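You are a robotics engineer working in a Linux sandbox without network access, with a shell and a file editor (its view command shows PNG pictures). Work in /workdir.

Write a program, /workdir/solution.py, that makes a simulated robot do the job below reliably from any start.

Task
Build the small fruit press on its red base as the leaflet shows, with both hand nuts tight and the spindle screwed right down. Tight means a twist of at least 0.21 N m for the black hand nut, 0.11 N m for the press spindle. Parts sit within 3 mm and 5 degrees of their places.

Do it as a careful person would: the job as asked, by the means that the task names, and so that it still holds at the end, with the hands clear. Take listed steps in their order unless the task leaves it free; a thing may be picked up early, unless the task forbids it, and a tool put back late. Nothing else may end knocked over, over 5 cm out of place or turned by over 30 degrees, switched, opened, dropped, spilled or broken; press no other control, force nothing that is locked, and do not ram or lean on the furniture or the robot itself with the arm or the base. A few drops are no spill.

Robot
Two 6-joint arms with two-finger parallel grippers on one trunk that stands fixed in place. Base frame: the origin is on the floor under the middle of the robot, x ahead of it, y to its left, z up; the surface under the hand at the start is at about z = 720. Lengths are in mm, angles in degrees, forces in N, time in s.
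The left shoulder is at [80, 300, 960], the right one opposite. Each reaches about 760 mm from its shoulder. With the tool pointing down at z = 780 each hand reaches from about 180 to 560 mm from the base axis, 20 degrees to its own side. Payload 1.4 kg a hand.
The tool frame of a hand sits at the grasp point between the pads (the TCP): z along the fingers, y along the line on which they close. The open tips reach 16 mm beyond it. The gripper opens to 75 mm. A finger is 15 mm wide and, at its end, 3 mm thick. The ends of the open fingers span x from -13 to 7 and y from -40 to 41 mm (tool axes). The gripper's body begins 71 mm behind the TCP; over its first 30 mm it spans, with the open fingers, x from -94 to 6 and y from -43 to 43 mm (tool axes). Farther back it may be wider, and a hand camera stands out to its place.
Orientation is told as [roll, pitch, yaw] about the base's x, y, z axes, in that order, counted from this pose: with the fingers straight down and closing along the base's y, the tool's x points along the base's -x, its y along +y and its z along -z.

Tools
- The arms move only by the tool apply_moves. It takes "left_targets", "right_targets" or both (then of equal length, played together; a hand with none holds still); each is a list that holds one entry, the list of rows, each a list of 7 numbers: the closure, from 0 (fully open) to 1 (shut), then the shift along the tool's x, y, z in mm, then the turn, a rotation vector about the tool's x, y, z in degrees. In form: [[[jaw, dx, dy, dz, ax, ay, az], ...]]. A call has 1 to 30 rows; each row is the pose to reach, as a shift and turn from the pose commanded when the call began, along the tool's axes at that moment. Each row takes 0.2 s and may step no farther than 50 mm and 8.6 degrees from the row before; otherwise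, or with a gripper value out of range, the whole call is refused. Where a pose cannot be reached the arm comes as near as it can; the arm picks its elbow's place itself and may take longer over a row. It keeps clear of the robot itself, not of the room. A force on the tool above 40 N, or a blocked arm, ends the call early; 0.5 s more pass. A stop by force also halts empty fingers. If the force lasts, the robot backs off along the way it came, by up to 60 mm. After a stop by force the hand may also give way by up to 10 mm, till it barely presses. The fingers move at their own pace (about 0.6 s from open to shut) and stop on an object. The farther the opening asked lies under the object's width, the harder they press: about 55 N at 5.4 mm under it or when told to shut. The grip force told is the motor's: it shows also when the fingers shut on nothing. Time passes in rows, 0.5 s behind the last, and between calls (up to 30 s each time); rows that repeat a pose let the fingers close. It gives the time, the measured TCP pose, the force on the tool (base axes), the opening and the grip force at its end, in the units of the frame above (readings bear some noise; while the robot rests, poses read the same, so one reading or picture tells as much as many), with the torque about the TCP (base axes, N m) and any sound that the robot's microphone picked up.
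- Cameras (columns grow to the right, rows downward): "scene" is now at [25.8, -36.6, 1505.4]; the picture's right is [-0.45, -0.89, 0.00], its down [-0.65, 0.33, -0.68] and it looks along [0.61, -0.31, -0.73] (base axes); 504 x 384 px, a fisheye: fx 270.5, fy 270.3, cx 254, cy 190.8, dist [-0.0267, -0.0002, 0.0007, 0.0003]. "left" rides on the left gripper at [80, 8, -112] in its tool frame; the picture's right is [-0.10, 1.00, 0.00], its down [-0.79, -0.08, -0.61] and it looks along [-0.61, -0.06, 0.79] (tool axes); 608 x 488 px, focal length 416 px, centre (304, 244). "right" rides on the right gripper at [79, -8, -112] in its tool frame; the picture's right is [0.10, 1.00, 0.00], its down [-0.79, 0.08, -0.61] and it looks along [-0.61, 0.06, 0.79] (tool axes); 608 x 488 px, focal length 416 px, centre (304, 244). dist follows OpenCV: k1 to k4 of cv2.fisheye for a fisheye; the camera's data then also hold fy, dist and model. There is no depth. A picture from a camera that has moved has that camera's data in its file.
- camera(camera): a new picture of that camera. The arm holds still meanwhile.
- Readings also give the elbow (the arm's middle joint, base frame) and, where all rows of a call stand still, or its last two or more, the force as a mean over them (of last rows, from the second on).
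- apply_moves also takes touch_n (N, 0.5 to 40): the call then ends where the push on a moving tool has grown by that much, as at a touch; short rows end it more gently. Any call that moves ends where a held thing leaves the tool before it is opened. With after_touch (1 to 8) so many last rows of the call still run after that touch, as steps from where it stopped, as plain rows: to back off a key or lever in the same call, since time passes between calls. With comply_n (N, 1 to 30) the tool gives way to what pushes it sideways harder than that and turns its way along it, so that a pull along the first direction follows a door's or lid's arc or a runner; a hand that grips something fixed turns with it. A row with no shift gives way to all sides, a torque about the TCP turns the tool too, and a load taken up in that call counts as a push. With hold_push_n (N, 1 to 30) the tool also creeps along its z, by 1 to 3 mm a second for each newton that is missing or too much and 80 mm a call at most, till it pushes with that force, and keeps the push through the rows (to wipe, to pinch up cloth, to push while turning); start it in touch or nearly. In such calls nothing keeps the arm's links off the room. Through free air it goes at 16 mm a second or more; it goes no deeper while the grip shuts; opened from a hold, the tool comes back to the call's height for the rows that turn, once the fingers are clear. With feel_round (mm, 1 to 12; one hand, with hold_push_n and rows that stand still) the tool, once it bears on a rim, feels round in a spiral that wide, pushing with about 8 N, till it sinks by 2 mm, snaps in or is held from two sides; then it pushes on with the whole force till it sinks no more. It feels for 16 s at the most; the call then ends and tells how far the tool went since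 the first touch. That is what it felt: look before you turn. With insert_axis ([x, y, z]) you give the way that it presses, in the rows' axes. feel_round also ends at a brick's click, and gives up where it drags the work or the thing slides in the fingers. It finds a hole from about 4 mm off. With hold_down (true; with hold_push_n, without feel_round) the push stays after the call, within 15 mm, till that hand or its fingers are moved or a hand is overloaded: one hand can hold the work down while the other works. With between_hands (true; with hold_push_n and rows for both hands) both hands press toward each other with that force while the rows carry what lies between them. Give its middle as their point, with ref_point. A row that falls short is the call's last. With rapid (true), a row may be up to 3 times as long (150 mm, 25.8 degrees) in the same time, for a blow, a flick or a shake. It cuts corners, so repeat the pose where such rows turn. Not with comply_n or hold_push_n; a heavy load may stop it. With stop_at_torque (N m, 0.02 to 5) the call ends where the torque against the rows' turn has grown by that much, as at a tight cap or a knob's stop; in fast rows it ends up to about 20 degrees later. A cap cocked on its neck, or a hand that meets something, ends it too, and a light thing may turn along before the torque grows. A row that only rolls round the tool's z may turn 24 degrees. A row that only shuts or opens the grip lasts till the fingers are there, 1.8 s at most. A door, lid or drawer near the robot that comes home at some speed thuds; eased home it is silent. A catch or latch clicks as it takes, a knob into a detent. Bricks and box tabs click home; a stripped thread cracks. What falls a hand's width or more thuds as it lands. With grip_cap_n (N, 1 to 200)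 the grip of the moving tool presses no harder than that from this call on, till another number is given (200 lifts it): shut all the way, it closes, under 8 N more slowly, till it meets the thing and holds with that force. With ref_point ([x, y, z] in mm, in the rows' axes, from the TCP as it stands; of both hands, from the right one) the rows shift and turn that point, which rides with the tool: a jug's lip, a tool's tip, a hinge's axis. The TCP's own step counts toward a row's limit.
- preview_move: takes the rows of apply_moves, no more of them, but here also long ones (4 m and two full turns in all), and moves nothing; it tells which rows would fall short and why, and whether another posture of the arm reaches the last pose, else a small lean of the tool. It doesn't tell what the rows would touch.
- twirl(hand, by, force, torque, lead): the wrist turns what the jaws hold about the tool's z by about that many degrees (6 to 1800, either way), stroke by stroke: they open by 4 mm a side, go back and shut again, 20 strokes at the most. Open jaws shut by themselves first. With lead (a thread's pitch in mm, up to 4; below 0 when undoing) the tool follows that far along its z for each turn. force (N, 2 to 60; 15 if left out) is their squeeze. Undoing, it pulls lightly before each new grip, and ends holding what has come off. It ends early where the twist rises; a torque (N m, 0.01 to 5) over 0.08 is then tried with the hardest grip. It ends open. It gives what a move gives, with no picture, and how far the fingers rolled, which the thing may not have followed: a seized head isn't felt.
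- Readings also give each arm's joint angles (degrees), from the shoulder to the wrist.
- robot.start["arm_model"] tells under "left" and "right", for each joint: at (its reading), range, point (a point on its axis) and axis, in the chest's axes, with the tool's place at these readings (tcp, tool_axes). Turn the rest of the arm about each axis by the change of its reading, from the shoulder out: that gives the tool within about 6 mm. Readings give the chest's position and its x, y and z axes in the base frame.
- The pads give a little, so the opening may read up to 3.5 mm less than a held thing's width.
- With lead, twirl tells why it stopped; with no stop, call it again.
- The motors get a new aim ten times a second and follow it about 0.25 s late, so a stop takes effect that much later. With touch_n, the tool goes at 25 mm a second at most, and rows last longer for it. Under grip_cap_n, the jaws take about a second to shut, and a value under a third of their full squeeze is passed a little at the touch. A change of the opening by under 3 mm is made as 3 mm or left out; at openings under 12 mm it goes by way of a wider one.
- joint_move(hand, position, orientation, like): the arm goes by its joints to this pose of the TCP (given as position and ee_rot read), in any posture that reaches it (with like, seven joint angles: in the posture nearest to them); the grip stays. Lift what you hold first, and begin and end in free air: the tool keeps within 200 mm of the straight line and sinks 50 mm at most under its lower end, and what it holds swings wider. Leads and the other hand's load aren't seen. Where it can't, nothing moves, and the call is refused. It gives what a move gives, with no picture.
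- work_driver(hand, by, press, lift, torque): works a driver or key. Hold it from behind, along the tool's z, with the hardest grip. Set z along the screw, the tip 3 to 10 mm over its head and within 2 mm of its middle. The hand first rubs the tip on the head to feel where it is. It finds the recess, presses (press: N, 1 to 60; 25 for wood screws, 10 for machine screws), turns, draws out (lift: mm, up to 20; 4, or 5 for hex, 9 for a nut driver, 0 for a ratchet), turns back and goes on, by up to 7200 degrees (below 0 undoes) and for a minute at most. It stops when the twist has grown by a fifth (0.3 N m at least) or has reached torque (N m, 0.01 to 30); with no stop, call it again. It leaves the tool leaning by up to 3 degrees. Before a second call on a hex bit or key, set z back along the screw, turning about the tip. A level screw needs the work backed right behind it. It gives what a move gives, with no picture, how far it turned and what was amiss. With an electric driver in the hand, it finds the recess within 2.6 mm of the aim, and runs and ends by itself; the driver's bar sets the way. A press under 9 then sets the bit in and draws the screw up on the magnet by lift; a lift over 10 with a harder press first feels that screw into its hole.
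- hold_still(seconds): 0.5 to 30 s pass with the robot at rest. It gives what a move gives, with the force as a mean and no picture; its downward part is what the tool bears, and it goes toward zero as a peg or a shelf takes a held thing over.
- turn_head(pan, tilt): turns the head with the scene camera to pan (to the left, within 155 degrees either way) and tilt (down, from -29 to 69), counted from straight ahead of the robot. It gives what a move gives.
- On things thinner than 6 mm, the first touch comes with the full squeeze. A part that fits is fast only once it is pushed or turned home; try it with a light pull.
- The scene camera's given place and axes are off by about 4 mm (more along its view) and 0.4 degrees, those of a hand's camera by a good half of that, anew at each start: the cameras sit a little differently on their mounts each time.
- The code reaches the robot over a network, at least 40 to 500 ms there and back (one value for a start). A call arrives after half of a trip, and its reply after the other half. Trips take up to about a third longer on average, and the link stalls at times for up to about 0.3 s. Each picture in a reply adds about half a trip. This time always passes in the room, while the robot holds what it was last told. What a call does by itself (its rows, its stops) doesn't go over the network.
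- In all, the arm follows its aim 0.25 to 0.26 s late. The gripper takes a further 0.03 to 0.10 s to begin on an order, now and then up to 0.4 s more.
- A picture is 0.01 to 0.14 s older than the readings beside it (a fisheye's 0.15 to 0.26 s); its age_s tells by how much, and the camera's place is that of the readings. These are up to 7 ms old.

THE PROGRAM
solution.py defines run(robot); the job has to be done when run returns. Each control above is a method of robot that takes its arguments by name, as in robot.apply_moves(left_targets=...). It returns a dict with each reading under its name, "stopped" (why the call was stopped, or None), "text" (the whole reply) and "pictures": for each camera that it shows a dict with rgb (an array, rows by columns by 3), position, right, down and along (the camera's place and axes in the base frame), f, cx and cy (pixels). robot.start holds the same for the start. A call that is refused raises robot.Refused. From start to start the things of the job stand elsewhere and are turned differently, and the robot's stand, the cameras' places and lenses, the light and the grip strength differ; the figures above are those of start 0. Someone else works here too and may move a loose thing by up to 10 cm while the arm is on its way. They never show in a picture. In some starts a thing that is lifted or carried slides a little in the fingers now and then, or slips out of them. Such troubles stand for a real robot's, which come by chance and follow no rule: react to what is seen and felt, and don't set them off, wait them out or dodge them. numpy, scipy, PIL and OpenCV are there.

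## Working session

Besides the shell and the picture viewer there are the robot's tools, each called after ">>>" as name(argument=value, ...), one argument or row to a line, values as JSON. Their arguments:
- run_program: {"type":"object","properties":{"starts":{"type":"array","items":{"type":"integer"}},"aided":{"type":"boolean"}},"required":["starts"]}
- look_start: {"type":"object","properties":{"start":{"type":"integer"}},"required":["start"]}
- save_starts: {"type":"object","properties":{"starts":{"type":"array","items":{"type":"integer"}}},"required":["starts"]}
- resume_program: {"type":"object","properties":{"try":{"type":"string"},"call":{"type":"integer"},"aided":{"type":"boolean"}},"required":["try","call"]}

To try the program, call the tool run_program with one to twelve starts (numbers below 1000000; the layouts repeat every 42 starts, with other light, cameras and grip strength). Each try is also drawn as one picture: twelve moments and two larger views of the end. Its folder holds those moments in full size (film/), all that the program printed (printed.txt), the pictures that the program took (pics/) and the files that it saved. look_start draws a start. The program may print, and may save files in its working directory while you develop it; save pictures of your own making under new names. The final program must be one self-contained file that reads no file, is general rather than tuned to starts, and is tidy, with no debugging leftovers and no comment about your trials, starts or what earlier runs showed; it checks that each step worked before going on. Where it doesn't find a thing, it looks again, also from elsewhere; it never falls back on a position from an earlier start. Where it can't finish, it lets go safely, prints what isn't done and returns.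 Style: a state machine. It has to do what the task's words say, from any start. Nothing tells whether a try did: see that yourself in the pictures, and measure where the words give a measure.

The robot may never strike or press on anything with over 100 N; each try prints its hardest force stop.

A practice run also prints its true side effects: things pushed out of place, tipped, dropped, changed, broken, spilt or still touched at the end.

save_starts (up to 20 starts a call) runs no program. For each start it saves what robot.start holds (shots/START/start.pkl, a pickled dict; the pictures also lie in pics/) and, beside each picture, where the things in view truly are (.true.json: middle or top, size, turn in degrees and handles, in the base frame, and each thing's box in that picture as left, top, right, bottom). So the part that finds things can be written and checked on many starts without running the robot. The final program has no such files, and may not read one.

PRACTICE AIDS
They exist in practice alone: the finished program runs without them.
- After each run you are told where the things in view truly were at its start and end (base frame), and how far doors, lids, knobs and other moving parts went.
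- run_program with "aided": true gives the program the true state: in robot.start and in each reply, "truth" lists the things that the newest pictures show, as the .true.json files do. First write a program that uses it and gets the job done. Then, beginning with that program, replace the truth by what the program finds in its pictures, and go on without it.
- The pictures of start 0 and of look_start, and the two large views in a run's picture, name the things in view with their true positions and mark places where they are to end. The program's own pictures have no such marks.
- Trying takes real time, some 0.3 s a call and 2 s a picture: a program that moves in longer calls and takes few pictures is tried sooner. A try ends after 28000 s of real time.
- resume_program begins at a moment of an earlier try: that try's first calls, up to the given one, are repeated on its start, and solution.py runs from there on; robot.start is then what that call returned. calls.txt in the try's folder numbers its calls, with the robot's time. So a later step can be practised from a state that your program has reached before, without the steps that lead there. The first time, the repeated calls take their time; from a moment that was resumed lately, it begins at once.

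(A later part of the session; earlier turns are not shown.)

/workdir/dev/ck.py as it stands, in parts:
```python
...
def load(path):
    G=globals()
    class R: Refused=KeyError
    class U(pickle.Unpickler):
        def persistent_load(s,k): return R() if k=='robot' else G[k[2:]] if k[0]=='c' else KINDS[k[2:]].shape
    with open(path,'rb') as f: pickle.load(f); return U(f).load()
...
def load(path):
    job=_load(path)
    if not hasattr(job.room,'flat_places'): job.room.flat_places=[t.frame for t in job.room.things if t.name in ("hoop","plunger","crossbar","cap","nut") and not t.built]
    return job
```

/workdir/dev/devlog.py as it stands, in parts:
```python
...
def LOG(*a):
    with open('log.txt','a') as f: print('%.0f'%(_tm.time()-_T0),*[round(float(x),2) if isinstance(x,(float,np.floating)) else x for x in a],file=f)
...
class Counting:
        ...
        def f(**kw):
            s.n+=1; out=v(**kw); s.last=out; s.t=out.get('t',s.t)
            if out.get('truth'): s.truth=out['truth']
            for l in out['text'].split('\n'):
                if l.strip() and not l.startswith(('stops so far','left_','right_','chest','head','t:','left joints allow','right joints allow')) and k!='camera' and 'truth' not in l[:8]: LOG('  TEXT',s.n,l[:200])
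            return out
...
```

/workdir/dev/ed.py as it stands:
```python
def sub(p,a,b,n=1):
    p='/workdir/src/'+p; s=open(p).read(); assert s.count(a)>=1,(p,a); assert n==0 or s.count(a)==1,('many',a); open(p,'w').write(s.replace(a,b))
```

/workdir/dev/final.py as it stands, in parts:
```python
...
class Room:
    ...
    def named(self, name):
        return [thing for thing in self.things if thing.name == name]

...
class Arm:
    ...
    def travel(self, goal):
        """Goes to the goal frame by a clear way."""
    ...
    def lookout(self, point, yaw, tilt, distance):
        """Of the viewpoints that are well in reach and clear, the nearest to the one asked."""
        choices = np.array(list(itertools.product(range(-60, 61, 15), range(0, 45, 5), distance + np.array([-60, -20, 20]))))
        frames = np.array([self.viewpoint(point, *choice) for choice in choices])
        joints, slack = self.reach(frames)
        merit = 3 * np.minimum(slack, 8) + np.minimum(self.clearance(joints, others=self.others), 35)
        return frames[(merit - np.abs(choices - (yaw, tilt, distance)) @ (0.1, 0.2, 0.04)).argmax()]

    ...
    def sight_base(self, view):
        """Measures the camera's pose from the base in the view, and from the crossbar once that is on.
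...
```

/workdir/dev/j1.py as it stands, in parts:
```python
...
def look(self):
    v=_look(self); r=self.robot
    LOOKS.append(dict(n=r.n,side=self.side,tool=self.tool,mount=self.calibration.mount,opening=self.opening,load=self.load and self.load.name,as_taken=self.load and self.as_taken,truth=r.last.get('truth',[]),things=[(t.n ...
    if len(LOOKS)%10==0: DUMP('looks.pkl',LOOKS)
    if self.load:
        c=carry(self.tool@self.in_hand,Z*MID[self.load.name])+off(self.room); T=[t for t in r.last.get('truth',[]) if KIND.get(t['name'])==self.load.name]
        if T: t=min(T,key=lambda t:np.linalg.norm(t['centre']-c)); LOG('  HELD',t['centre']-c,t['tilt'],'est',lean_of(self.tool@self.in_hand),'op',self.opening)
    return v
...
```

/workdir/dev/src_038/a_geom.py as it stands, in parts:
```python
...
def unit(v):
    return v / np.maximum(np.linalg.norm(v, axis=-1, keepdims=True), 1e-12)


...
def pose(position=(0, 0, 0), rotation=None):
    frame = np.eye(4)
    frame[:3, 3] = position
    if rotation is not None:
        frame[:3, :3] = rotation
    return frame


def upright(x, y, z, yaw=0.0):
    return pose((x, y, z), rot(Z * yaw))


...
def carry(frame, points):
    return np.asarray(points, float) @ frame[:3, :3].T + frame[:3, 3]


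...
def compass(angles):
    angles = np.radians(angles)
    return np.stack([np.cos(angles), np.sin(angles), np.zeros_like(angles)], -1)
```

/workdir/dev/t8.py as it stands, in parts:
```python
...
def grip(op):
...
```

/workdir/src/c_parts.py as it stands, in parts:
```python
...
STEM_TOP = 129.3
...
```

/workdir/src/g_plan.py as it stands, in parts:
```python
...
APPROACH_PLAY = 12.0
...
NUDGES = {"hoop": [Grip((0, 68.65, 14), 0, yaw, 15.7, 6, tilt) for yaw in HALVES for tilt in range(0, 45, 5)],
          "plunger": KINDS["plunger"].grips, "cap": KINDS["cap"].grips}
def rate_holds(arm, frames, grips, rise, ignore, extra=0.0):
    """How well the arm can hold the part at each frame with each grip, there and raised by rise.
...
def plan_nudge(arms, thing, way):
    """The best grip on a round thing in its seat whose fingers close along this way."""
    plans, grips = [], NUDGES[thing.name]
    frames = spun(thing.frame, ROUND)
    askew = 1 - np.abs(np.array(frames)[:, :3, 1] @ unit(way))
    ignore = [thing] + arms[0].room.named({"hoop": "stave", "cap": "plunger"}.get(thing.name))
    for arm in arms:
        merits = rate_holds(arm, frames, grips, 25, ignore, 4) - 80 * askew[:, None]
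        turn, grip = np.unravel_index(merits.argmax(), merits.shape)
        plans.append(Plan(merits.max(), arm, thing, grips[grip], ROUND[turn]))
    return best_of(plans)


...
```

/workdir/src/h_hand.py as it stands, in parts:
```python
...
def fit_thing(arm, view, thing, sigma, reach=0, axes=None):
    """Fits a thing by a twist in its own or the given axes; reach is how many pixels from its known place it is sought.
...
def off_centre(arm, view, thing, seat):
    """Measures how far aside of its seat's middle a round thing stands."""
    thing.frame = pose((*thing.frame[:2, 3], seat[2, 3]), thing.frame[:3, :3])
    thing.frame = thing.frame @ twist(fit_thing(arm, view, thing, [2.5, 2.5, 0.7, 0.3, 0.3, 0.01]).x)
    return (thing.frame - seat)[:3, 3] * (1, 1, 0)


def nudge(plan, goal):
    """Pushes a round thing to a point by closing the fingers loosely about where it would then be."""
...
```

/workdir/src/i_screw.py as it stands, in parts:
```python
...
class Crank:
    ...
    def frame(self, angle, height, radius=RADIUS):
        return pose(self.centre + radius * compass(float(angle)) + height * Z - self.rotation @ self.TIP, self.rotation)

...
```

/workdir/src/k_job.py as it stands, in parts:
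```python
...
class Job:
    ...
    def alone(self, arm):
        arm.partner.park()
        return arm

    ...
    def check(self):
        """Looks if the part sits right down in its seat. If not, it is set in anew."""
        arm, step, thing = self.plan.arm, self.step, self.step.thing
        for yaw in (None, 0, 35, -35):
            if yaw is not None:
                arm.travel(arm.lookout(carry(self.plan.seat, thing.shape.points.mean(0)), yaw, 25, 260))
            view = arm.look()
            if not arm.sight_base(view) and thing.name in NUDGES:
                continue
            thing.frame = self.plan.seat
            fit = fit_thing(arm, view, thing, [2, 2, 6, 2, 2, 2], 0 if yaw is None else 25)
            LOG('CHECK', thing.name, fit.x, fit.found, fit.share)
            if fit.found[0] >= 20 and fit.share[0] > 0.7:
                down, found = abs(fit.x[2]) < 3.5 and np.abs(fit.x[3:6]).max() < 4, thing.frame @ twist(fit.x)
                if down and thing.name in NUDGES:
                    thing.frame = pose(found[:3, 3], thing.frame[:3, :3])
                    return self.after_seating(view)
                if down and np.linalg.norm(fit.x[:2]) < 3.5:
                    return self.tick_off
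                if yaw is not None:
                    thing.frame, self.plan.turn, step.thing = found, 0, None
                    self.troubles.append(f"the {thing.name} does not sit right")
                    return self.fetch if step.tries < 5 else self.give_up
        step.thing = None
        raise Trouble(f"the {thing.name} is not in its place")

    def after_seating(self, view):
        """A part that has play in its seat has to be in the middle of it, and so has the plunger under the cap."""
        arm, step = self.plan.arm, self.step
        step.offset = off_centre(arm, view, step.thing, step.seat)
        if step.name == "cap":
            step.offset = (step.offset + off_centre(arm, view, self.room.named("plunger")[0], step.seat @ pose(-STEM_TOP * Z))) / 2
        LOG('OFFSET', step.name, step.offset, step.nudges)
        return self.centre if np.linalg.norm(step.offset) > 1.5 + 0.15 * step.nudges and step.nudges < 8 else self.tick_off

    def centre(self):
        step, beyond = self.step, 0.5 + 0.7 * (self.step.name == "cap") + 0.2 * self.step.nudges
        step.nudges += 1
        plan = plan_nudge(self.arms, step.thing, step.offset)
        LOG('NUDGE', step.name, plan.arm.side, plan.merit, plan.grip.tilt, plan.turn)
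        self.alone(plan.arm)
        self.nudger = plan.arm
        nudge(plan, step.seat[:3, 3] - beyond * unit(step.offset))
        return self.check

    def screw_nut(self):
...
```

```bash
cd /workdir && cat src/d_view.py && cat mk.sh && cat dev/ck.py && cat dev/q4.py
```

```text
# ---------------------------------------------------------------- finding shapes in pictures

EDGE_STRENGTH = 0.035
BINS = 16


class View:
    """One picture with its lens."""

    def __init__(self, picture):
        self.rgb = cv2.GaussianBlur(np.asarray(picture["rgb"], np.float32), (0, 0), 0.6)
        self.height, self.width = self.rgb.shape[:2]
        self.focal = np.array([picture["f"], picture.get("fy", picture["f"])])
        self.centre = np.array([picture["cx"], picture["cy"]]) - 0.5
        self.bend = picture["dist"] if picture.get("model") == "fisheye" else None
        axes = np.array([picture[key] for key in ("right", "down", "along")], float).T
        self.told = pose(picture["position"], Rotation.from_matrix(axes).as_matrix())
        self.floor = 0.2 * float(self.rgb.mean())
        self.maps = {}

    def project(self, points):
        flat = points[..., :2] / np.maximum(points[..., 2:], 1.0)
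        if self.bend is not None:
            r = np.maximum(np.linalg.norm(flat, axis=-1, keepdims=True), 1e-9)
            angle = np.arctan(r)
            flat = flat / r * angle * (1 + sum(k * angle ** (2 * i + 2) for i, k in enumerate(self.bend)))
        return flat * self.focal + self.centre

    def within(self, pixels, border=3):
        return ((pixels > border) & (pixels < (self.width - 1 - border, self.height - 1 - border))).all(-1)

    def colours(self, pixels):
        pixels = np.asarray(pixels, np.float32)
        grid = pixels.reshape(len(pixels), -1, 2)
        found = cv2.remap(self.rgb, grid, None, cv2.INTER_LINEAR, borderMode=cv2.BORDER_REPLICATE)
        return found.reshape(pixels.shape[:-1] + (3,))

    def edges(self, c, s, tint=ANY):
        """How much each pixel looks like an edge of this tint whose normal is (c, s)."""
        if "slopes" not in self.maps:
            level = cv2.GaussianBlur(self.rgb.mean(2), (0, 0), 2)[..., None] + self.floor
            self.maps["slopes"] = [cv2.Sobel(self.rgb, cv2.CV_32F, 1 - i, i) / 8 / level for i in (0, 1)]
        gx, gy = self.maps["slopes"]
        across, along = gx * c + gy * s, gy * c - gx * s
        if tint.any():
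            across, along = across @ tint.astype(np.float32), np.abs(along @ tint.astype(np.float32))
        else:
            across, along = np.linalg.norm(across, axis=2), np.linalg.norm(along, axis=2)
        clean = np.maximum(across - 1.5 * along, 0)
        return clean / (clean + 2 * EDGE_STRENGTH)

    def edge_map(self, tint, sector):
        key = (tuple(tint), sector if tint.any() else sector % (BINS // 2))
        if key not in self.maps:
            normal = compass(sector * 360.0 / BINS)[:2].astype(np.float32)
            self.maps[key] = cv2.GaussianBlur(self.edges(*normal, tint), (0, 0), 1.0)
        return self.maps[key]


class Trace:
    """The visible edge samples of a shape in a view.

    The shape's frame and those of the screens, (shape, frame, margin), are in the camera's frame.
    """

    def __init__(self, view, shape, frame, screens=(), border=3):
        self.view = view
        eye = inv(frame)[:3, 3]
        points, sides = shape.seen_from(eye)
        placed = carry(frame, points)
        pixels = view.project(placed)
        along = view.project(carry(frame, points + 0.5 * shape.tangents)) - pixels
        scale = 0.5 * view.focal[0] / np.linalg.norm(placed, axis=1)
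        keep = (placed[:, 2] > 20) & view.within(pixels, border) & (np.linalg.norm(along, axis=1) > 0.2 * scale)
        keep[keep] = shape.cover(points[keep], eye) == 0
        for screen, where, margin in screens:
            back = inv(where)
            keep[keep] = screen.cover(carry(back, placed[keep]), back[:3, 3], margin) == 0
        normals = unit(along)[:, ::-1] * (1, -1)
        own = view.project(carry(frame, points + 0.5 * sides)) - pixels
        normals *= np.where((own * normals).sum(1) < 0, -1, 1)[:, None]
        self.points, self.pixels, self.normals = points[keep], pixels[keep], normals[keep]
        self.tints = shape.tints[keep]

    def offsets(self, frame):
        """How far each sample moves along its normal when the shape goes to this frame."""
        return ((self.view.project(carry(frame, self.points)) - self.pixels) * self.normals).sum(1)

    def scan(self, reach):
        """Finds the edges that cross each sample's normal."""
        steps = np.arange(-np.ceil(reach) - 1.0, np.ceil(reach) + 1.01, 0.5)
        if not len(self.points):
            self.places = self.strengths = np.zeros((0, 1))
            return
        line = self.pixels[:, None] + steps[:, None] * self.normals[:, None]
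        beside = (self.normals[:, ::-1] * (1, -1))[:, None]
        profile = sum(self.view.colours(line + k * beside) for k in (-1.5, -0.5, 0.5, 1.5)) / 4
        slope = profile[:, 2:] - profile[:, :-2]
        slope[:, 1:-1] = (slope[:, :-2] + 2 * slope[:, 1:-1] + slope[:, 2:]) / 4
        signed = self.tints.any(1)[:, None]
        slope = np.where(signed, (slope * self.tints[:, None]).sum(2), np.linalg.norm(slope, axis=2))
        before, here, after = slope[:, :-2], slope[:, 1:-1], slope[:, 2:]
        peak = (here > before) & (here >= after) & (here > 0)
        self.places = steps[2:-2] + 0.25 * (before - after) / np.minimum(before - 2 * here + after, -1e-6) * peak
        self.strengths = peak * here / (profile[:, 2:-2].mean(2) + self.view.floor)

    def match(self, offsets, spread):
        """The likeliest edge for each sample, and the weight it deserves."""
        merit = self.strengths / (self.strengths + 4 * EDGE_STRENGTH)
        best = (merit * np.exp(-0.5 * ((self.places - offsets[:, None]) / spread) ** 2)).argmax(1)
        rows = np.arange(len(best))
        places, strengths = self.places[rows, best], self.strengths[rows, best]
        weights = np.clip(strengths / EDGE_STRENGTH - 0.4, 0, 1)
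        return places, weights * np.maximum(1 - ((places - offsets) / (2.5 * spread)) ** 2, 0) ** 2

    def votes(self, reach):
        """The mean edge response for every shift of the samples by up to reach pixels."""
        total = np.zeros((2 * reach + 1, 2 * reach + 1), np.float32)
        sectors = np.round(np.arctan2(self.normals[:, 1], self.normals[:, 0]) * BINS / (2 * np.pi)).astype(int)
        for (u, v), tint, sector in zip(np.round(self.pixels).astype(int), self.tints, sectors % BINS):
            left, top = max(u - reach, 0), max(v - reach, 0)
            part = self.view.edge_map(tint, sector)[top:max(v + reach + 1, 0), left:max(u + reach + 1, 0)]
            left, top = left - u + reach, top - v + reach
            total[top:top + part.shape[0], left:left + part.shape[1]] += part
        return total / max(len(self.pixels), 1)


class Fit:
    """Adjusts parameters, under a Gaussian prior about zero, till shapes lie on a view's edges.

    scene(parameters) gives the shapes' frames in the camera's frame; the shapes hide each other.
    """

    def __init__(self, view, shapes, scene, sigma, screens=(), start=None):
        self.view, self.shapes, self.scene, self.screens = view, shapes, scene, list(screens)
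        self.sigma = np.asarray(sigma, float)
        self.x = np.zeros(len(self.sigma)) if start is None else np.array(start, float)
        self.covariance = np.diag(self.sigma ** 2)
        self.found = self.expected = np.zeros(len(shapes))

    def traces(self, border=3):
        frames = self.scene(self.x)
        bodies = [(shape, frame, -0.25) for shape, frame in zip(self.shapes, frames)]
        return [Trace(self.view, shape, frame, bodies[:i] + bodies[i + 1:] + self.screens, border)
                for i, (shape, frame, _) in enumerate(bodies)]

    def slopes(self, measure):
        here = measure(self.x)
        return here, np.array([(measure(self.x + 0.01 * e) - here) / 0.01 for e in np.eye(len(self.x))]).T

    def step(self, slopes, misses, weights):
        normal = slopes.T @ (slopes * weights[:, None]) + np.diag(self.sigma ** -2)
        self.covariance = np.linalg.inv(normal)
        self.x = self.x + self.covariance @ (slopes.T @ (weights * misses) - self.x / self.sigma ** 2)

    def search(self, reach, starts=None, which=0):
        """Slides one shape over the picture from each start and moves it to the best place."""
        best = (-1.0, self.x, None, None)
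        for start in [self.x] if starts is None else starts:
            self.x = np.array(start, float)
            trace = self.traces()[which]
            if len(trace.points) >= 8:
                votes = trace.votes(reach)
                v, u = np.unravel_index(votes.argmax(), votes.shape)
                if votes[v, u] > best[0]:
                    best = (float(votes[v, u]), self.x, trace, np.array([u, v]) - reach)
        score, self.x, trace, shift = best
        if trace is not None:
            goal = (trace.pixels + shift).ravel()
            for _ in range(3):
                here, slopes = self.slopes(
                    lambda x: self.view.project(carry(self.scene(x)[which], trace.points)).ravel())
                self.step(slopes, goal - here, np.full(len(goal), 10.0 / len(goal)))
        return score

    def refine(self, spreads=(3.0, 1.5, 0.8, 0.6)):
        for spread in spreads:
            traces = self.traces()
            for trace in traces:
                trace.scan(2.5 * spread + 1)

            def measure(x):
                return np.concatenate([t.offsets(frame) for t, frame in zip(traces, self.scene(x))])

            for _ in range(4):
                pairs = [t.match(t.offsets(frame), spread) for t, frame in zip(traces, self.scene(self.x))]
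                places, weights = (np.concatenate(column) for column in zip(*pairs))
                here, slopes = self.slopes(measure)
                self.step(slopes, places - here, weights / (2 * spread) ** 2)
        self.found = np.array([(weights > 0.3).sum() for _, weights in pairs])
        self.expected = np.array([len(weights) for _, weights in pairs])
        return self

    @property
    def share(self):
        """For each shape, the part of its visible samples that lie on edges."""
        return self.found / np.maximum(self.expected, 1)


#!/bin/bash
# mk.sh extra-files... : builds solution.py from src/*.py and dev extras
cd /workdir; cat src/*.py "$@" > solution.py; python3 -m pyflakes solution.py 2>/dev/null | head; python3 -m py_compile solution.py
from off import *
import __main__
def load(path):
    G=globals()
    class R: Refused=KeyError
    class U(pickle.Unpickler):
        def persistent_load(s,k): return R() if k=='robot' else G[k[2:]] if k[0]=='c' else KINDS[k[2:]].shape
    with open(path,'rb') as f: pickle.load(f); return U(f).load()
Arm.snags=[]
Chain.straight=13.8
_load=load
def load(path):
    job=_load(path)
    if not hasattr(job.room,'flat_places'): job.room.flat_places=[t.frame for t in job.room.things if t.name in ("hoop","plunger","crossbar","cap","nut") and not t.built]
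    return job
# plan the whole sequence from cal.pkl
from ck import *
import core,time
out=[]
def LOG(*a):
    if a[0]=='MOVE': out.append('%s%s%d%s:%.0f'%(a[1][:3] if a[1]!='stave' else 'WT'[a[4][0]<20],a[2][0],a[4][1],'' if a[-1]=='final' else '>',a[3]) if a[4] else a[1]+'XXX')
core.LOG=LOG
for fn in sorted(glob.glob(f'/workdir/runs/{sys.argv[1]}/cal.pkl')):
    job=load(fn); job.room.things[1]=Room().things[0]; job.room.stand=Room().stand; out.clear(); t0=time.time()
    if job.room.clutter: continue
    try:
      while job.steps:
        job.choose(); p=job.plan
        if p.final and p.thing.name in('crossbar','nut','spindle'):
            a,h=p.arm,p.arm.partner
            h.joints=h.reach(pose((240, h.outward * 480, TABLE + 310), heading(h.outward * 45, 10)))[0]; h.opening=42
            a.load,a.in_hand,a.opening=p.thing,inv(p.grip.frame),p.grip.width
            a.joints=a.reach(holding_at(a,p.seat,(KINDS[p.thing.name].rim+13)*Z))[0]; p.thing.frame=a.tool@a.in_hand
            spot = p.seat[:3, 3] + (50 * h.outward * Y if p.thing.name == "crossbar" else 20 * Z)
            f=h.lookout(spot, -10 * h.outward, 35, 280); j,sl=h.reach(f); c=h.clearance(j,others=h.others)[0]; path=h.route(j); h.joints=j
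            v=mkview(np.zeros((488,608,3),'u1')); n=len(Trace(v,p.thing.shape,inv(h.eye)@p.thing.frame,h.screens([p.thing])).points)
            out[-1]+='[c%d/%d s%d d%d n%d]'%(c,h.clearance(path,others=h.others).min(),sl,np.linalg.norm(h.eye[:3,3]-spot),n); a.load=None
        if p.seat is None: p.thing.frame=job.step.seat; out[-1]+='RELAY'
        else: p.thing.frame=p.seat
        if p.final or p.seat is None:
            if p.thing.name=='nut': q,sw=plan_strokes(job.arms,p.thing,job.step.seat); out[-1]+='(%s%d/%d)'%(q.arm.side[0],q.grip.tilt,sw)
            p.thing.built=True; job.steps.pop(0)
    except Trouble as t: out.append(str(t))
    print(fn.split('/')[-2][-2:],' '.join(out),int(time.time()-t0),flush=True)
```

```bash
cd /workdir && cat src/i_screw.py && cat dev/q18.py && cat dev/q9.py && cat dev/j1.py
```

```text
# ---------------------------------------------------------------- screwing

NUT_PITCH = 1.5
NUT_TWIST = 0.42
SPINDLE_PITCH = 1.75
SPINDLE_TWIST = 0.22
FIRST_TURN = 70
THREAD_START = {"nut": 8.3, "spindle": 11.5}


def arc(start, end):
    return start + eased(int(abs(end - start) / 7.7) + 1) * (end - start)


def swing(arm, seat, held, height, start, end, free, **options):
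    """Swings the hand about the seat's axis, where a part at this height lies in it as held tells."""
    frames = [seat @ upright(0, 0, height, angle) @ inv(held) for angle in arc(start, end)]
    arm.follow(arm.path_through(frames), free, **options)


def start_thread(arm, seat):
    """Sets the load on its thread, turns it under a light push, and tries with a light pull if it has taken."""
    kind, start = KINDS[arm.load.name], THREAD_START[arm.load.name]
    opening, clear = Opening(kind.play), kind.rim + 10
    for _ in range(12):
        turns = [holding_at(arm, seat, (0, 0, start + 5, 0, 0, -angle)) for angle in range(10, FIRST_TURN + 1, 10)]
        sweep = max(10.0 * np.cumprod(arm.reach(np.array(turns))[1] > -1).sum(), 30)
        aim = opening.aim()
        axis = seat @ pose((*aim, 0))
        peck(arm, axis, (0, 0), kind.rim)
        height = press(arm, axis)
        LOG('  landed', aim, offset_from(arm, seat), arm.force)
        if height < start + 5:
            low = bear_on(arm, axis, [(0, 0, height - 2, 0, 0, angle) for angle in arc(0, -sweep)], -5 * Z)[2]
            swung = axis @ upright(0, 0, 0, -sweep)
            high = creep(arm, swung, 4 * Z, 1.5 * Z, low + 6)[2]
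            LOG('  turned', low, 'pulled', offset_from(arm, swung), arm.force)
            if high < low + 5:
                return
            lift_to(arm, swung, clear * Z)
            swing(arm, axis, arm.in_hand, clear, -sweep, 0, True)
        lift_to(arm, axis, clear * Z)
        opening.missed(aim)
        check_load(arm, seat)
        cross_check(arm, seat)
    raise Trouble(f"the {arm.load.name} does not take its thread")


def gauge(arm, thing, seat, height):
    """Looks how high the thing stands on its thread, and how a handle is turned. Gives None if it isn't seen."""
    thing.frame = seat @ pose(height * Z)
    view = arm.look()
    arm.sight_base(view)
    placed, handle, screens = inv(arm.eye) @ thing.frame, thing.name == "spindle", arm.screens([thing])

    def fit_from(level):
        start = (0, 0, level - height, 0)
        fit = Fit(view, [thing.shape], lambda x: [placed @ upright(*x)], [1, 1, 5, 90 if handle else 0.01], screens, start)
        if handle:
            fit.search(5, [(*start[:3], yaw) for yaw in range(0, 180, 6)])
        return fit.refine((4, 2.5, 1.5, 0.8, 0.6))

    fit = max(map(fit_from, (height, *range(0, 16, 3))), key=lambda one: 3 * one.found[0] - 2 * one.expected[0] - abs(one.x[2]))
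    LOG('  gauge', thing.name, fit.x, fit.found, fit.share, 'h', height + fit.x[2])
    SHOW(thing.name, view, fit)
    if fit.found[0] < 15 or fit.share[0] < 0.55:
        return None
    thing.frame = thing.frame @ upright(*fit.x)
    return height + fit.x[2]


def tighten(arm, seat, held, height):
    """Turns on in small steps for as long as the nut resists. Tells if it is tight."""
    arm.set_opening(0, grip_cap_n=200)
    start = offset = yaw_of(inv(seat) @ arm.tool @ held)
    twists = [0.0]
    while offset > start - 24 and (len(twists) < 3 or twists[-1] > 0.2):
        swing(arm, seat, held, height, offset, offset - 3, False)
        offset -= 3
        twists.append(arm.moment[2])
        LOG('  twist', start - offset, start - yaw_of(inv(seat) @ arm.tool @ held), arm.moment)
        if min(twists[-2:]) > NUT_TWIST:
            return True
    return False


def run_nut_down(plan, sweep):
    """Turns a nut that has taken its thread stroke by stroke, till it is tight."""
    arm, nut, seat, grip = plan.arm, plan.thing, plan.seat, plan.grip
    held, height, middle = inv(grip.frame), nut.frame[2, 3] - seat[2, 3], -sweep / 2
    arm.grip = grip
    arm.set_opening(grip.width + grip.spare)
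    arm.travel(arm.back_from(seat @ upright(0, 0, height, middle) @ grip.frame, 35))
    height = gauge(arm, nut, seat, height)
    if height is None:
        raise Trouble("the nut is not on its thread")
    arm.settle(seat @ upright(0, 0, height, middle) @ grip.frame, 1.0, 12)
    angle, tight = middle, False
    for stroke in range(1, 41):
        swing(arm, seat, held, height, angle, 0, True)
        if stroke % 4 == 0:
            height = gauge(arm, nut, seat, height) or height
        arm.set_opening(0, grip_cap_n=22)
        if not grips(arm):
            raise Trouble("the fingers missed the nut")
        try:
            swing(arm, seat, held, height, 0, -sweep, False, stop_at_torque=0.25)
            resists = height < -0.5
        except Stopped:
            resists = True
        angle = yaw_of(inv(seat) @ arm.tool @ held)
        height = max(height + NUT_PITCH * angle / 360, -1)
        LOG('  stroke', stroke, angle, height, arm.moment, arm.opening)
        tight = resists and height < 2 and tighten(arm, seat, held, height)
        arm.relax()
        arm.set_opening(grip.width + grip.spare)
        angle = yaw_of(inv(seat) @ arm.tool @ held)
        if tight:
            break
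    swing(arm, seat, held, height, angle, middle, True)
    arm.back_off(35)
    height = gauge(arm, nut, seat, height) or height
    if not tight or height > 2:
        raise Trouble("the nut does not get tight")


class Crank:
    """Drives the spindle's handle round with the closed fingertips of the arm that is best placed for it."""

    RADIUS = 29.0
    TIP = np.array([-1.0, 0, 13])

    def __init__(self, arms, spindle, seat):
        self.spindle, self.seat = spindle, seat
        self.height = spindle.frame[2, 3] - seat[2, 3]
        self.lean(*max(itertools.product(arms, range(20, 45, 5)), key=self.rate))

    def lean(self, arm, tilt):
        bearing = arm.bearing(self.seat[:3, 3])
        self.arm, self.rotation = arm, heading(bearing, tilt)
        self.near = bearing + 180
        self.centre = self.seat[:3, 3] + 2 * compass(bearing) + (HANDLE - 11) * Z

    def rate(self, choice):
        self.lean(*choice)
        slack = self.arm.reach(np.array([self.frame(angle, rise, 42) for angle in range(0, 360, 45) for rise in (0, 54)]))[1]
        return min(slack.min(), 12) - 0.3 * abs(choice[1] - 30)

    def frame(self, angle, height, radius=RADIUS):
        return pose(self.centre + radius * compass(float(angle)) + height * Z - self.rotation @ self.TIP, self.rotation)

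    @property
    def tip(self):
        return carry(self.arm.tool, self.TIP)

    @property
    def angle(self):
        x, y, _ = self.tip - self.centre
        return np.degrees(np.arctan2(y, x))

    def gauge(self):
        self.arm.travel(self.frame(self.near, self.height + 36))
        self.height = gauge(self.arm, self.spindle, self.seat, self.height)
        if self.height is None:
            raise Trouble("the spindle is not on its thread")

    def holds_against_push(self):
        """Pushes the handle on, harder and harder. Tells if it stands the twist that makes it tight."""
        start = self.angle
        for force in (4, 7, 10, 12, 14):
            way = compass(self.angle - 90)
            frame = shifted(self.arm.tool, (self.centre + max(self.height, 0) * Z - self.tip) * Z)
            self.arm.bear([frame] * 6, self.TIP, np.outer(np.minimum(np.arange(4, 10) / 6, 1), force * way))
            felt = -self.arm.force @ way * np.linalg.norm((self.tip - self.seat[:3, 3])[:2]) / 1000
            LOG('  push', force, wrap(start - self.angle), self.tip - self.centre, self.arm.force, felt)
            if wrap(start - self.angle) > 22:
                return False
            if force >= 10 and felt > SPINDLE_TWIST:
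                return True
        return False

    def turn(self):
        """Cranks till the handle stands fast. Tells if it did."""
        arm, tight = self.arm, False
        angle = self.near + wrap(yaw_of(self.spindle.frame) + 80 - self.near, 180)
        arm.settle(self.frame(angle, self.height + 31, 40), 1.5)
        arm.settle(self.frame(angle, self.height, 40), 1.5, 8)
        arm.go(self.frame(angle, self.height), 8)
        while self.height > -3 and not tight:
            stride = 180 if self.height > 3.5 else 54
            arm.follow(arm.path_through([self.frame(angle - gone, max(self.height, 0))
                                         for gone in np.arange(18, stride + 1, 18)]), False)
            angle -= stride
            self.height -= SPINDLE_PITCH * stride / 360
            LOG('  crank', wrap(angle - self.near), self.height, wrap(self.angle - angle), self.tip - self.centre, arm.force)
            if wrap(self.angle - angle) > 32:
                tight = self.holds_against_push()
                angle = self.angle
                arm.go(self.frame(angle, max(self.height, 0)), 6, free=False)
        self.height = max(self.height, 0)
        for rise in (0, 36):
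            arm.go(self.frame(angle + 25, self.height + rise, 38), 8, free=False)
        return tight


# check() accuracy for hoop/plunger/cap against truth
from q15 import *
ZS={'hoop':FLOOR+82.7,'plunger':FLOOR,'cap':FLOOR+STEM_TOP}; R={}
for L in looks(sys.argv[1]):
    on=[n for n,f,b,l in L['things'] if n in ZS and not l and np.linalg.norm(f[:2,3]-(475,-58))<25 and abs(f[2,3]-720-ZS[n])<12]
    if not on or np.linalg.norm(L['tool'][:2,3]-(475,-58))>190 or L['load'] not in (None,'cap') or any(n=='crossbar' and (b or f[2,3]>800) for n,f,b,l in L['things']): continue
    v=viewof(L); eye,nb=based(L,v); base=[t[1] for t in L['things'] if t[0]=='base'][0]; out=[]
    if nb<20: continue
    for name in on:
        if name=='hoop' and len(on)>2: continue
        T=[t for t in L['truth'] if KIND.get(t['name'])==name]
        if not T: continue
        P=base@pose(ZS[name]*Z); sc=screens_of(L,eye,lambda n,b,l:n==name); ray=unit(carry(inv(eye)@P,SH[name].middle))
        f=max((Fit(v,[SH[name]],lambda x:[shifted(inv(eye)@P@twist(x),x[6]*ray)],[2.5,2.5,.7,.3,.3,.01,1.5],sc,(*s,0,0,0,0,0)).refine() for s in ((0,0),(3,0),(-3,0),(0,3),(0,-3))),key=lambda f:f.found[0])
        g=Fit(v,[SH[name]],lambda x:[inv(eye)@P@twist(x)],[2,2,6,2,2,2],sc).refine()
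        t=np.array(T[0]['centre'][:2])-(475,-58.2); key=(name,len(on),L['load'],L['side'],int(np.linalg.norm(carry(inv(eye)@P,SH[name].middle))>240))
        R.setdefault(key,[]).append((*(f.x[:2]-t),*(g.x[:2]-t),f.x[2],f.share[0],f.found[0],nb))
for k,v in sorted(R.items(),key=str): v=np.array(v); print(k,len(v),'mean',v.mean(0).round(2),'sd',v.std(0)[:5].round(2))
from off import *
for f in sorted(glob.glob(f'/workdir/runs/{sys.argv[1]}/looks.pkl')):
    L=pickle.load(open(f,'rb')); out=[]; last={}
    for l in L:
        for t in l['truth']:
            k=KIND.get(t['name'])
            if k in('plunger','cap','hoop') and abs(t['centre'][0]-475)<9 and abs(t['centre'][1]+58)<9 and t['centre'][2]<{'plunger':817,'cap':885,'hoop':840}[k]:
                c=(t['centre'][0]-475,t['centre'][1]+58)
                if last.get(k)!=c: last[k]=c; out.append('%s%d(%s):%g,%g'%(k[0],l['n'],(l['load'] or '-')[:3],*c))
    print(f.split('/')[-2],' '.join(out))
KIND={'oak stave':'stave','iron hoop':'hoop','wooden plunger':'plunger','brass thrust cap':'cap','black hand nut':'nut','red crossbar':'crossbar','press spindle':'spindle'}
MID={'stave':50,'hoop':10,'plunger':69.5,'cap':7,'crossbar':9,'nut':10,'spindle':37}
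def brief(T): return [(KIND.get(t['name'],t['name']),*map(int,t['centre']),int(t['yaw']),t['tilt']) for t in T]
_look=Arm.look; SHOTS=[]; LOOKS=[]
def off(room): return np.r_[(475,-58)-room.base.frame[:2,3],0]
def look(self):
    v=_look(self); r=self.robot
    LOOKS.append(dict(n=r.n,side=self.side,tool=self.tool,mount=self.calibration.mount,opening=self.opening,load=self.load and self.load.name,as_taken=self.load and self.as_taken,truth=r.last.get('truth',[]),things=[(t.name,t.frame,t.built,t is self.load) for t in self.room.things],f=_N[0]+1,joints=self.joints))
    if len(LOOKS)%10==0: DUMP('looks.pkl',LOOKS)
    if self.load:
        c=carry(self.tool@self.in_hand,Z*MID[self.load.name])+off(self.room); T=[t for t in r.last.get('truth',[]) if KIND.get(t['name'])==self.load.name]
        if T: t=min(T,key=lambda t:np.linalg.norm(t['centre']-c)); LOG('  HELD',t['centre']-c,t['tilt'],'est',lean_of(self.tool@self.in_hand),'op',self.opening)
    return v
Arm.look=look
def SHOT(a):
    SHOTS.append(dict(tag=_ST[0],side=a.side,pic=a.robot.last['pictures'][a.side],eye=a.eye,mount=a.calibration.mount,opening=a.opening,truth=a.robot.last.get('truth',[]),things=[(t.name,t.frame,t.built) for t in a.room.things]))
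_ST=[0]
def STOCK(job,missing):
    DUMP('shots%d.pkl'%_ST[0],SHOTS); T=[t for s in SHOTS for t in s['truth']]; SHOTS.clear(); _ST[0]+=1; E=[]
    for t in job.room.things:
        if t.name in MID and not t.built:
            D=[q['centre']-carry(t.frame,MID[t.name]*Z)-off(job.room) for q in T if KIND.get(q['name'])==t.name]; E.append((t.name[:3],*map(int,t.frame[:3,3]),int(min(np.linalg.norm(D,axis=1))) if D else -1))
    LOG('STOCK missing',missing,E)
    if missing: LOG('  TRUE',sorted(set(brief([t for t in T if KIND.get(t['name']) in missing]))))
_recover=Job.recover
def recover(self):
    if _tm.time()-_T0>4000 or len(self.troubles)>7: LOG('CAP'); return self.give_up
    return _recover(self)
Job.recover=recover
def run(robot):
    job=Job(Counting(robot)); job.run(job.find_base); DUMP('looks.pkl',LOOKS); print('left',len(job.steps),'troubles',len(job.troubles)); LOG('END',len(job.steps),job.troubles)
```

```bash
cd /workdir/dev && cat > e50.py <<'EOF'
from ed import sub
sub('k_job.py','''        arm, step, thing = self.plan.arm, self.step, self.step.thing
        for yaw in (None, 0, 35, -35):
            if yaw is not None:
                arm.travel(arm.lookout(carry(self.plan.seat, thing.shape.points.mean(0)), yaw, 25, 260))
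            view = arm.look()
            if not arm.sight_base(view) and thing.name in NUDGES:
                continue
            thing.frame = self.plan.seat
            fit = fit_thing(arm, view, thing, [2, 2, 6, 2, 2, 2], 0 if yaw is None else 25)
''','''        step, thing, seat, has_play = self.step, self.step.thing, self.plan.seat, self.step.name in NUDGES
        arm = self.alone(min(self.arms, key=lambda one: np.linalg.norm((one.tool - seat)[:3, 3])))
        for yaw in (None, 0, 35, -35):
            thing.frame = seat
            if yaw is not None:
                arm.travel(arm.lookout(carry(seat, thing.shape.points.mean(0)), yaw, 25, 260))
            view = arm.look()
            if not arm.sight_base(view) and has_play:
                continue
            fit = fit_thing(arm, view, thing, [2, 2, 6, 2, 2, 2], 10 * has_play if yaw is None else 25)
''')
sub('k_job.py','''                if down and thing.name in NUDGES:
                    thing.frame = pose(found[:3, 3], thing.frame[:3, :3])
                    return self.after_seating(view)
''','''                if down and has_play:
                    thing.frame = pose(found[:3, 3], seat[:3, :3])
                    return self.after_seating(arm, view)
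''')
sub('k_job.py','''    def after_seating(self, view):
        """A part that has play in its seat has to be in the middle of it, and so has the plunger under the cap."""
        arm, step = self.plan.arm, self.step
        step.offset = off_centre(arm, view, step.thing, step.seat)
        if step.name == "cap":
            step.offset = (step.offset + off_centre(arm, view, self.room.named("plunger")[0], step.seat @ pose(-STEM_TOP * Z))) / 2
''','''    def after_seating(self, arm, view):
        """A part that has play in its seat has to be in the middle of it, and so has the plunger under the cap."""
        step = self.step
        step.offset = off_centre(arm, view, step.thing, step.seat)
        if step.name == "cap":
            step.offset += off_centre(arm, view, self.room.named("plunger")[0], step.seat @ pose(-STEM_TOP * Z))
            step.offset /= 2
''')
sub('k_job.py','''        step, beyond = self.step, 0.5 + 0.7 * (self.step.name == "cap") + 0.2 * self.step.nudges
        step.nudges += 1
        plan = plan_nudge(self.arms, step.thing, step.offset)
        LOG('NUDGE', step.name, plan.arm.side, plan.merit, plan.grip.tilt, plan.turn)
        self.alone(plan.arm)
        self.nudger = plan.arm
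        nudge(plan, step.seat[:3, 3] - beyond * unit(step.offset))
        return self.check
''','''        """Pushes the part to the middle, and by the fingers' play beyond it."""
        step, beyond = self.step, 0.5 + 0.7 * (self.step.name == "cap") + 0.2 * self.step.nudges
        step.nudges += 1
        plan = plan_nudge(self.arms, step.thing, step.offset)
        LOG('NUDGE', step.name, plan.arm.side, plan.merit, plan.grip.tilt, plan.turn)
        self.alone(plan.arm)
        nudge(plan, step.seat[:3, 3] - beyond * unit(step.offset))
        self.plan.seat = pose(step.seat[:3, 3], self.plan.seat[:3, :3])
        return self.check
''')
sub('g_plan.py','''rate_holds(arm, frames, grips, 25, ignore, 4)''','''rate_holds(arm, frames, grips, 25, ignore, APPROACH_PLAY)''')
sub('h_hand.py','''fit_thing(arm, view, thing, [2.5, 2.5, 0.7, 0.3, 0.3, 0.01]).x)''','''fit_thing(arm, view, thing, [2.5, 2.5, 0.7, 0.3, 0.3, 0.01], 10).x)''')
EOF
python3 e50.py; cd ..; ./mk.sh dev/devlog.py dev/j1.py; cat dev/off.py; grep -n "def twist" -A6 src/a_geom.py
cat > dev/q19.py <<'EOF'
from ck import *
import core,time
for fn in sorted(glob.glob(f'/workdir/runs/{sys.argv[1]}/s[456].pkl')):
    job=load(fn); name={'6':'hoop','5':'plunger','4':'cap'}[fn[-5]]
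    thing=job.room.named(name)[0]; out=[]; t0=time.time()
    for a in range(0,180,20):
        p=plan_nudge(job.arms,thing,compass(float(a))); f=thing.frame@upright(0,0,0,p.turn)@p.grip.frame
        out.append('%s%d:%.0f/%.0f'%(p.arm.side[0],p.grip.tilt,p.merit,np.degrees(np.arccos(abs(f[:3,1]@compass(float(a)))))))
    print(fn[-11:],name,' '.join(out),'%.1f'%(time.time()-t0),flush=True)
EOF
cd dev; python3 q19.py '038_start4[25]'
```

```text
from core import *
import json
def SHOW(*a): pass
KIND={'oak stave':'stave','iron hoop':'hoop','wooden plunger':'plunger','brass thrust cap':'cap','black hand nut':'nut','red crossbar':'crossbar','press spindle':'spindle'}
MID={'stave':50,'hoop':10,'plunger':69.5,'cap':7,'crossbar':9,'nut':10,'spindle':37}
SH={k:v.shape for k,v in KINDS.items()}; SH.update(base=make_base(),rack=make_rack(),holder=make_holder())
def pic(d,n,side):
    f=f'{d}/pics/{n:03d}_{side}'; j=json.load(open(f+'.json')); rgb=cv2.imread(f+'.png')[...,::-1]
    return rgb,j
def looks(pat):
    for f in sorted(glob.glob(f'/workdir/runs/{pat}/looks.pkl')):
        d=f.rsplit('/',1)[0]
        P=[p for p in sorted(glob.glob(d+'/pics/*.png'),key=lambda p:int(p.rsplit('/',1)[1].split('_')[0])) if 'scene' not in p and '/000_' not in p]
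        for L,p in zip(pickle.load(open(f,'rb')),P):
            assert L['side'] in p,(p,L['n']); L['dir']=d; L['st']=d.split('start')[1]; L['png']=p; yield L
def viewof(L): return mkview(cv2.imread(L['png'])[...,::-1])
def screens_of(L,eye,skip,load=None):
    hand=inv(L['mount']); S=[(make_gripper(L['opening']),hand,1.5)]
    for n,fr,built,isload in L['things']:
        if n in SH and not skip(n,built,isload): S.append((SH[n],hand@L['as_taken'] if isload else inv(eye)@fr,1.5))
    return S
41:def twist(vector):
42-    """The motion given by a shift and a rotation vector."""
43-    return pose(vector[:3], rot(vector[3:6]))
44-
45-
46-def untwist(frame):
47-    return np.r_[frame[:3, 3], rotvec(frame)]
rt42/s4.pkl cap r20:8/7 l35:8/3 l30:9/1 r20:8/5 r15:9/3 r15:10/1 r15:9/5 r15:9/3 r15:9/1 7.3
rt42/s5.pkl plunger r10:3/7 r0:3/3 r0:3/1 r10:4/5 r10:4/3 r10:5/1 r10:5/5 r10:5/3 r10:5/1 8.9
rt42/s6.pkl hoop r0:9/5 r0:9/3 l25:9/1 l30:8/7 l35:5/15 r10:8/13 r10:9/7 r10:10/3 r10:9/1 7.1
rt45/s4.pkl cap r25:8/6 l35:8/2 l30:9/2 l30:8/6 r20:9/2 r20:9/2 r15:9/6 r20:9/2 r20:9/2 6.1
rt45/s5.pkl plunger r15:2/6 r0:0/2 r0:-0/2 r15:2/6 r15:4/2 r15:4/2 r15:4/6 r15:4/2 r15:4/2 8.2
rt45/s6.pkl hoop r5:9/6 r0:9/2 l25:9/2 l25:8/6 l35:6/14 r10:6/14 r15:9/6 r10:10/2 r10:9/2 6.8
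```

```bash
cd /workdir/dev && (timeout 500 python3 q4.py '038_start4[2367]' &  timeout 400 python3 x2.py 038_47:1 2>&1 | tail -8; wait)
```

```text
47 33 ['stave', 'stave'] [1, 2, 2, 2, 2, -1, 2]
42 Wr30:11 Wr30:12 Wr40:4 Wr5:13 Wl25:12 Wr30:-2 Wr30:-3 Tr10:6 Tr25:9 Tl30:6 hoor15:7 plur20:5 capl30:16 cror25:11[c38/38 s36 d299 n108] nutl25:15[c32/32 s29 d299 n33](l35/120) nutr40:12[c36/36 s25 d299 n40](r15/140) spil45:6[c24/24 s19 d299 n69] 38
43 Wr30:12 Wr35:6 Tl45:2 Wr10:9 Wl30:12 Wr30:-5 Wr30:-5 Tr10:1 Wl20:6 Tl25:6 hoor15:7 plur25:2 capl30:15 cror35:10[c45/40 s37 d300 n107] nutl25:15[c32/32 s27 d299 n30](l35/120) nutl25>:9 nutr35:14[c40/38 s10 d300 n25](r30/120) spil45:6[c24/24 s17 d299 n70] 39
46 Wr30:11 Wr30:11 Tl40:3 Wr5:10 Wl35:8 Wr30:-2 Wr30:-2 Tr10:6 Wl25:4 Tl30:5 hoor15:7 plur20:5 capr30:16 cror25:12[c44/41 s32 d299 n106] nutl30:15[c22/22 s30 d299 n33](l40/120) nutl20>:10 nutr30:15[c45/45 s22 d299 n31](r15/140) spil45:4[c25/25 s20 d299 n70] 43
47 Wr30:11 Wr30:10 Wr40:3 Wr5:11 Wl30:12 Wr30:-4 Wr30:-4 Tr10:3 Tr25:9 Tl30:6 hoor15:7 plur25:2 capl30:16 cror30:11[c45/41 s35 d299 n103] nutl25:15[c33/33 s36 d299 n35](l40/120) nutr40:12[c45/45 s8 d299 n29](r30/120) spil45:5[c45/45 s14 d299 n69] 37
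```

```bash
cd /workdir && cp -r src dev/src_039
```

```text
(no output)
```

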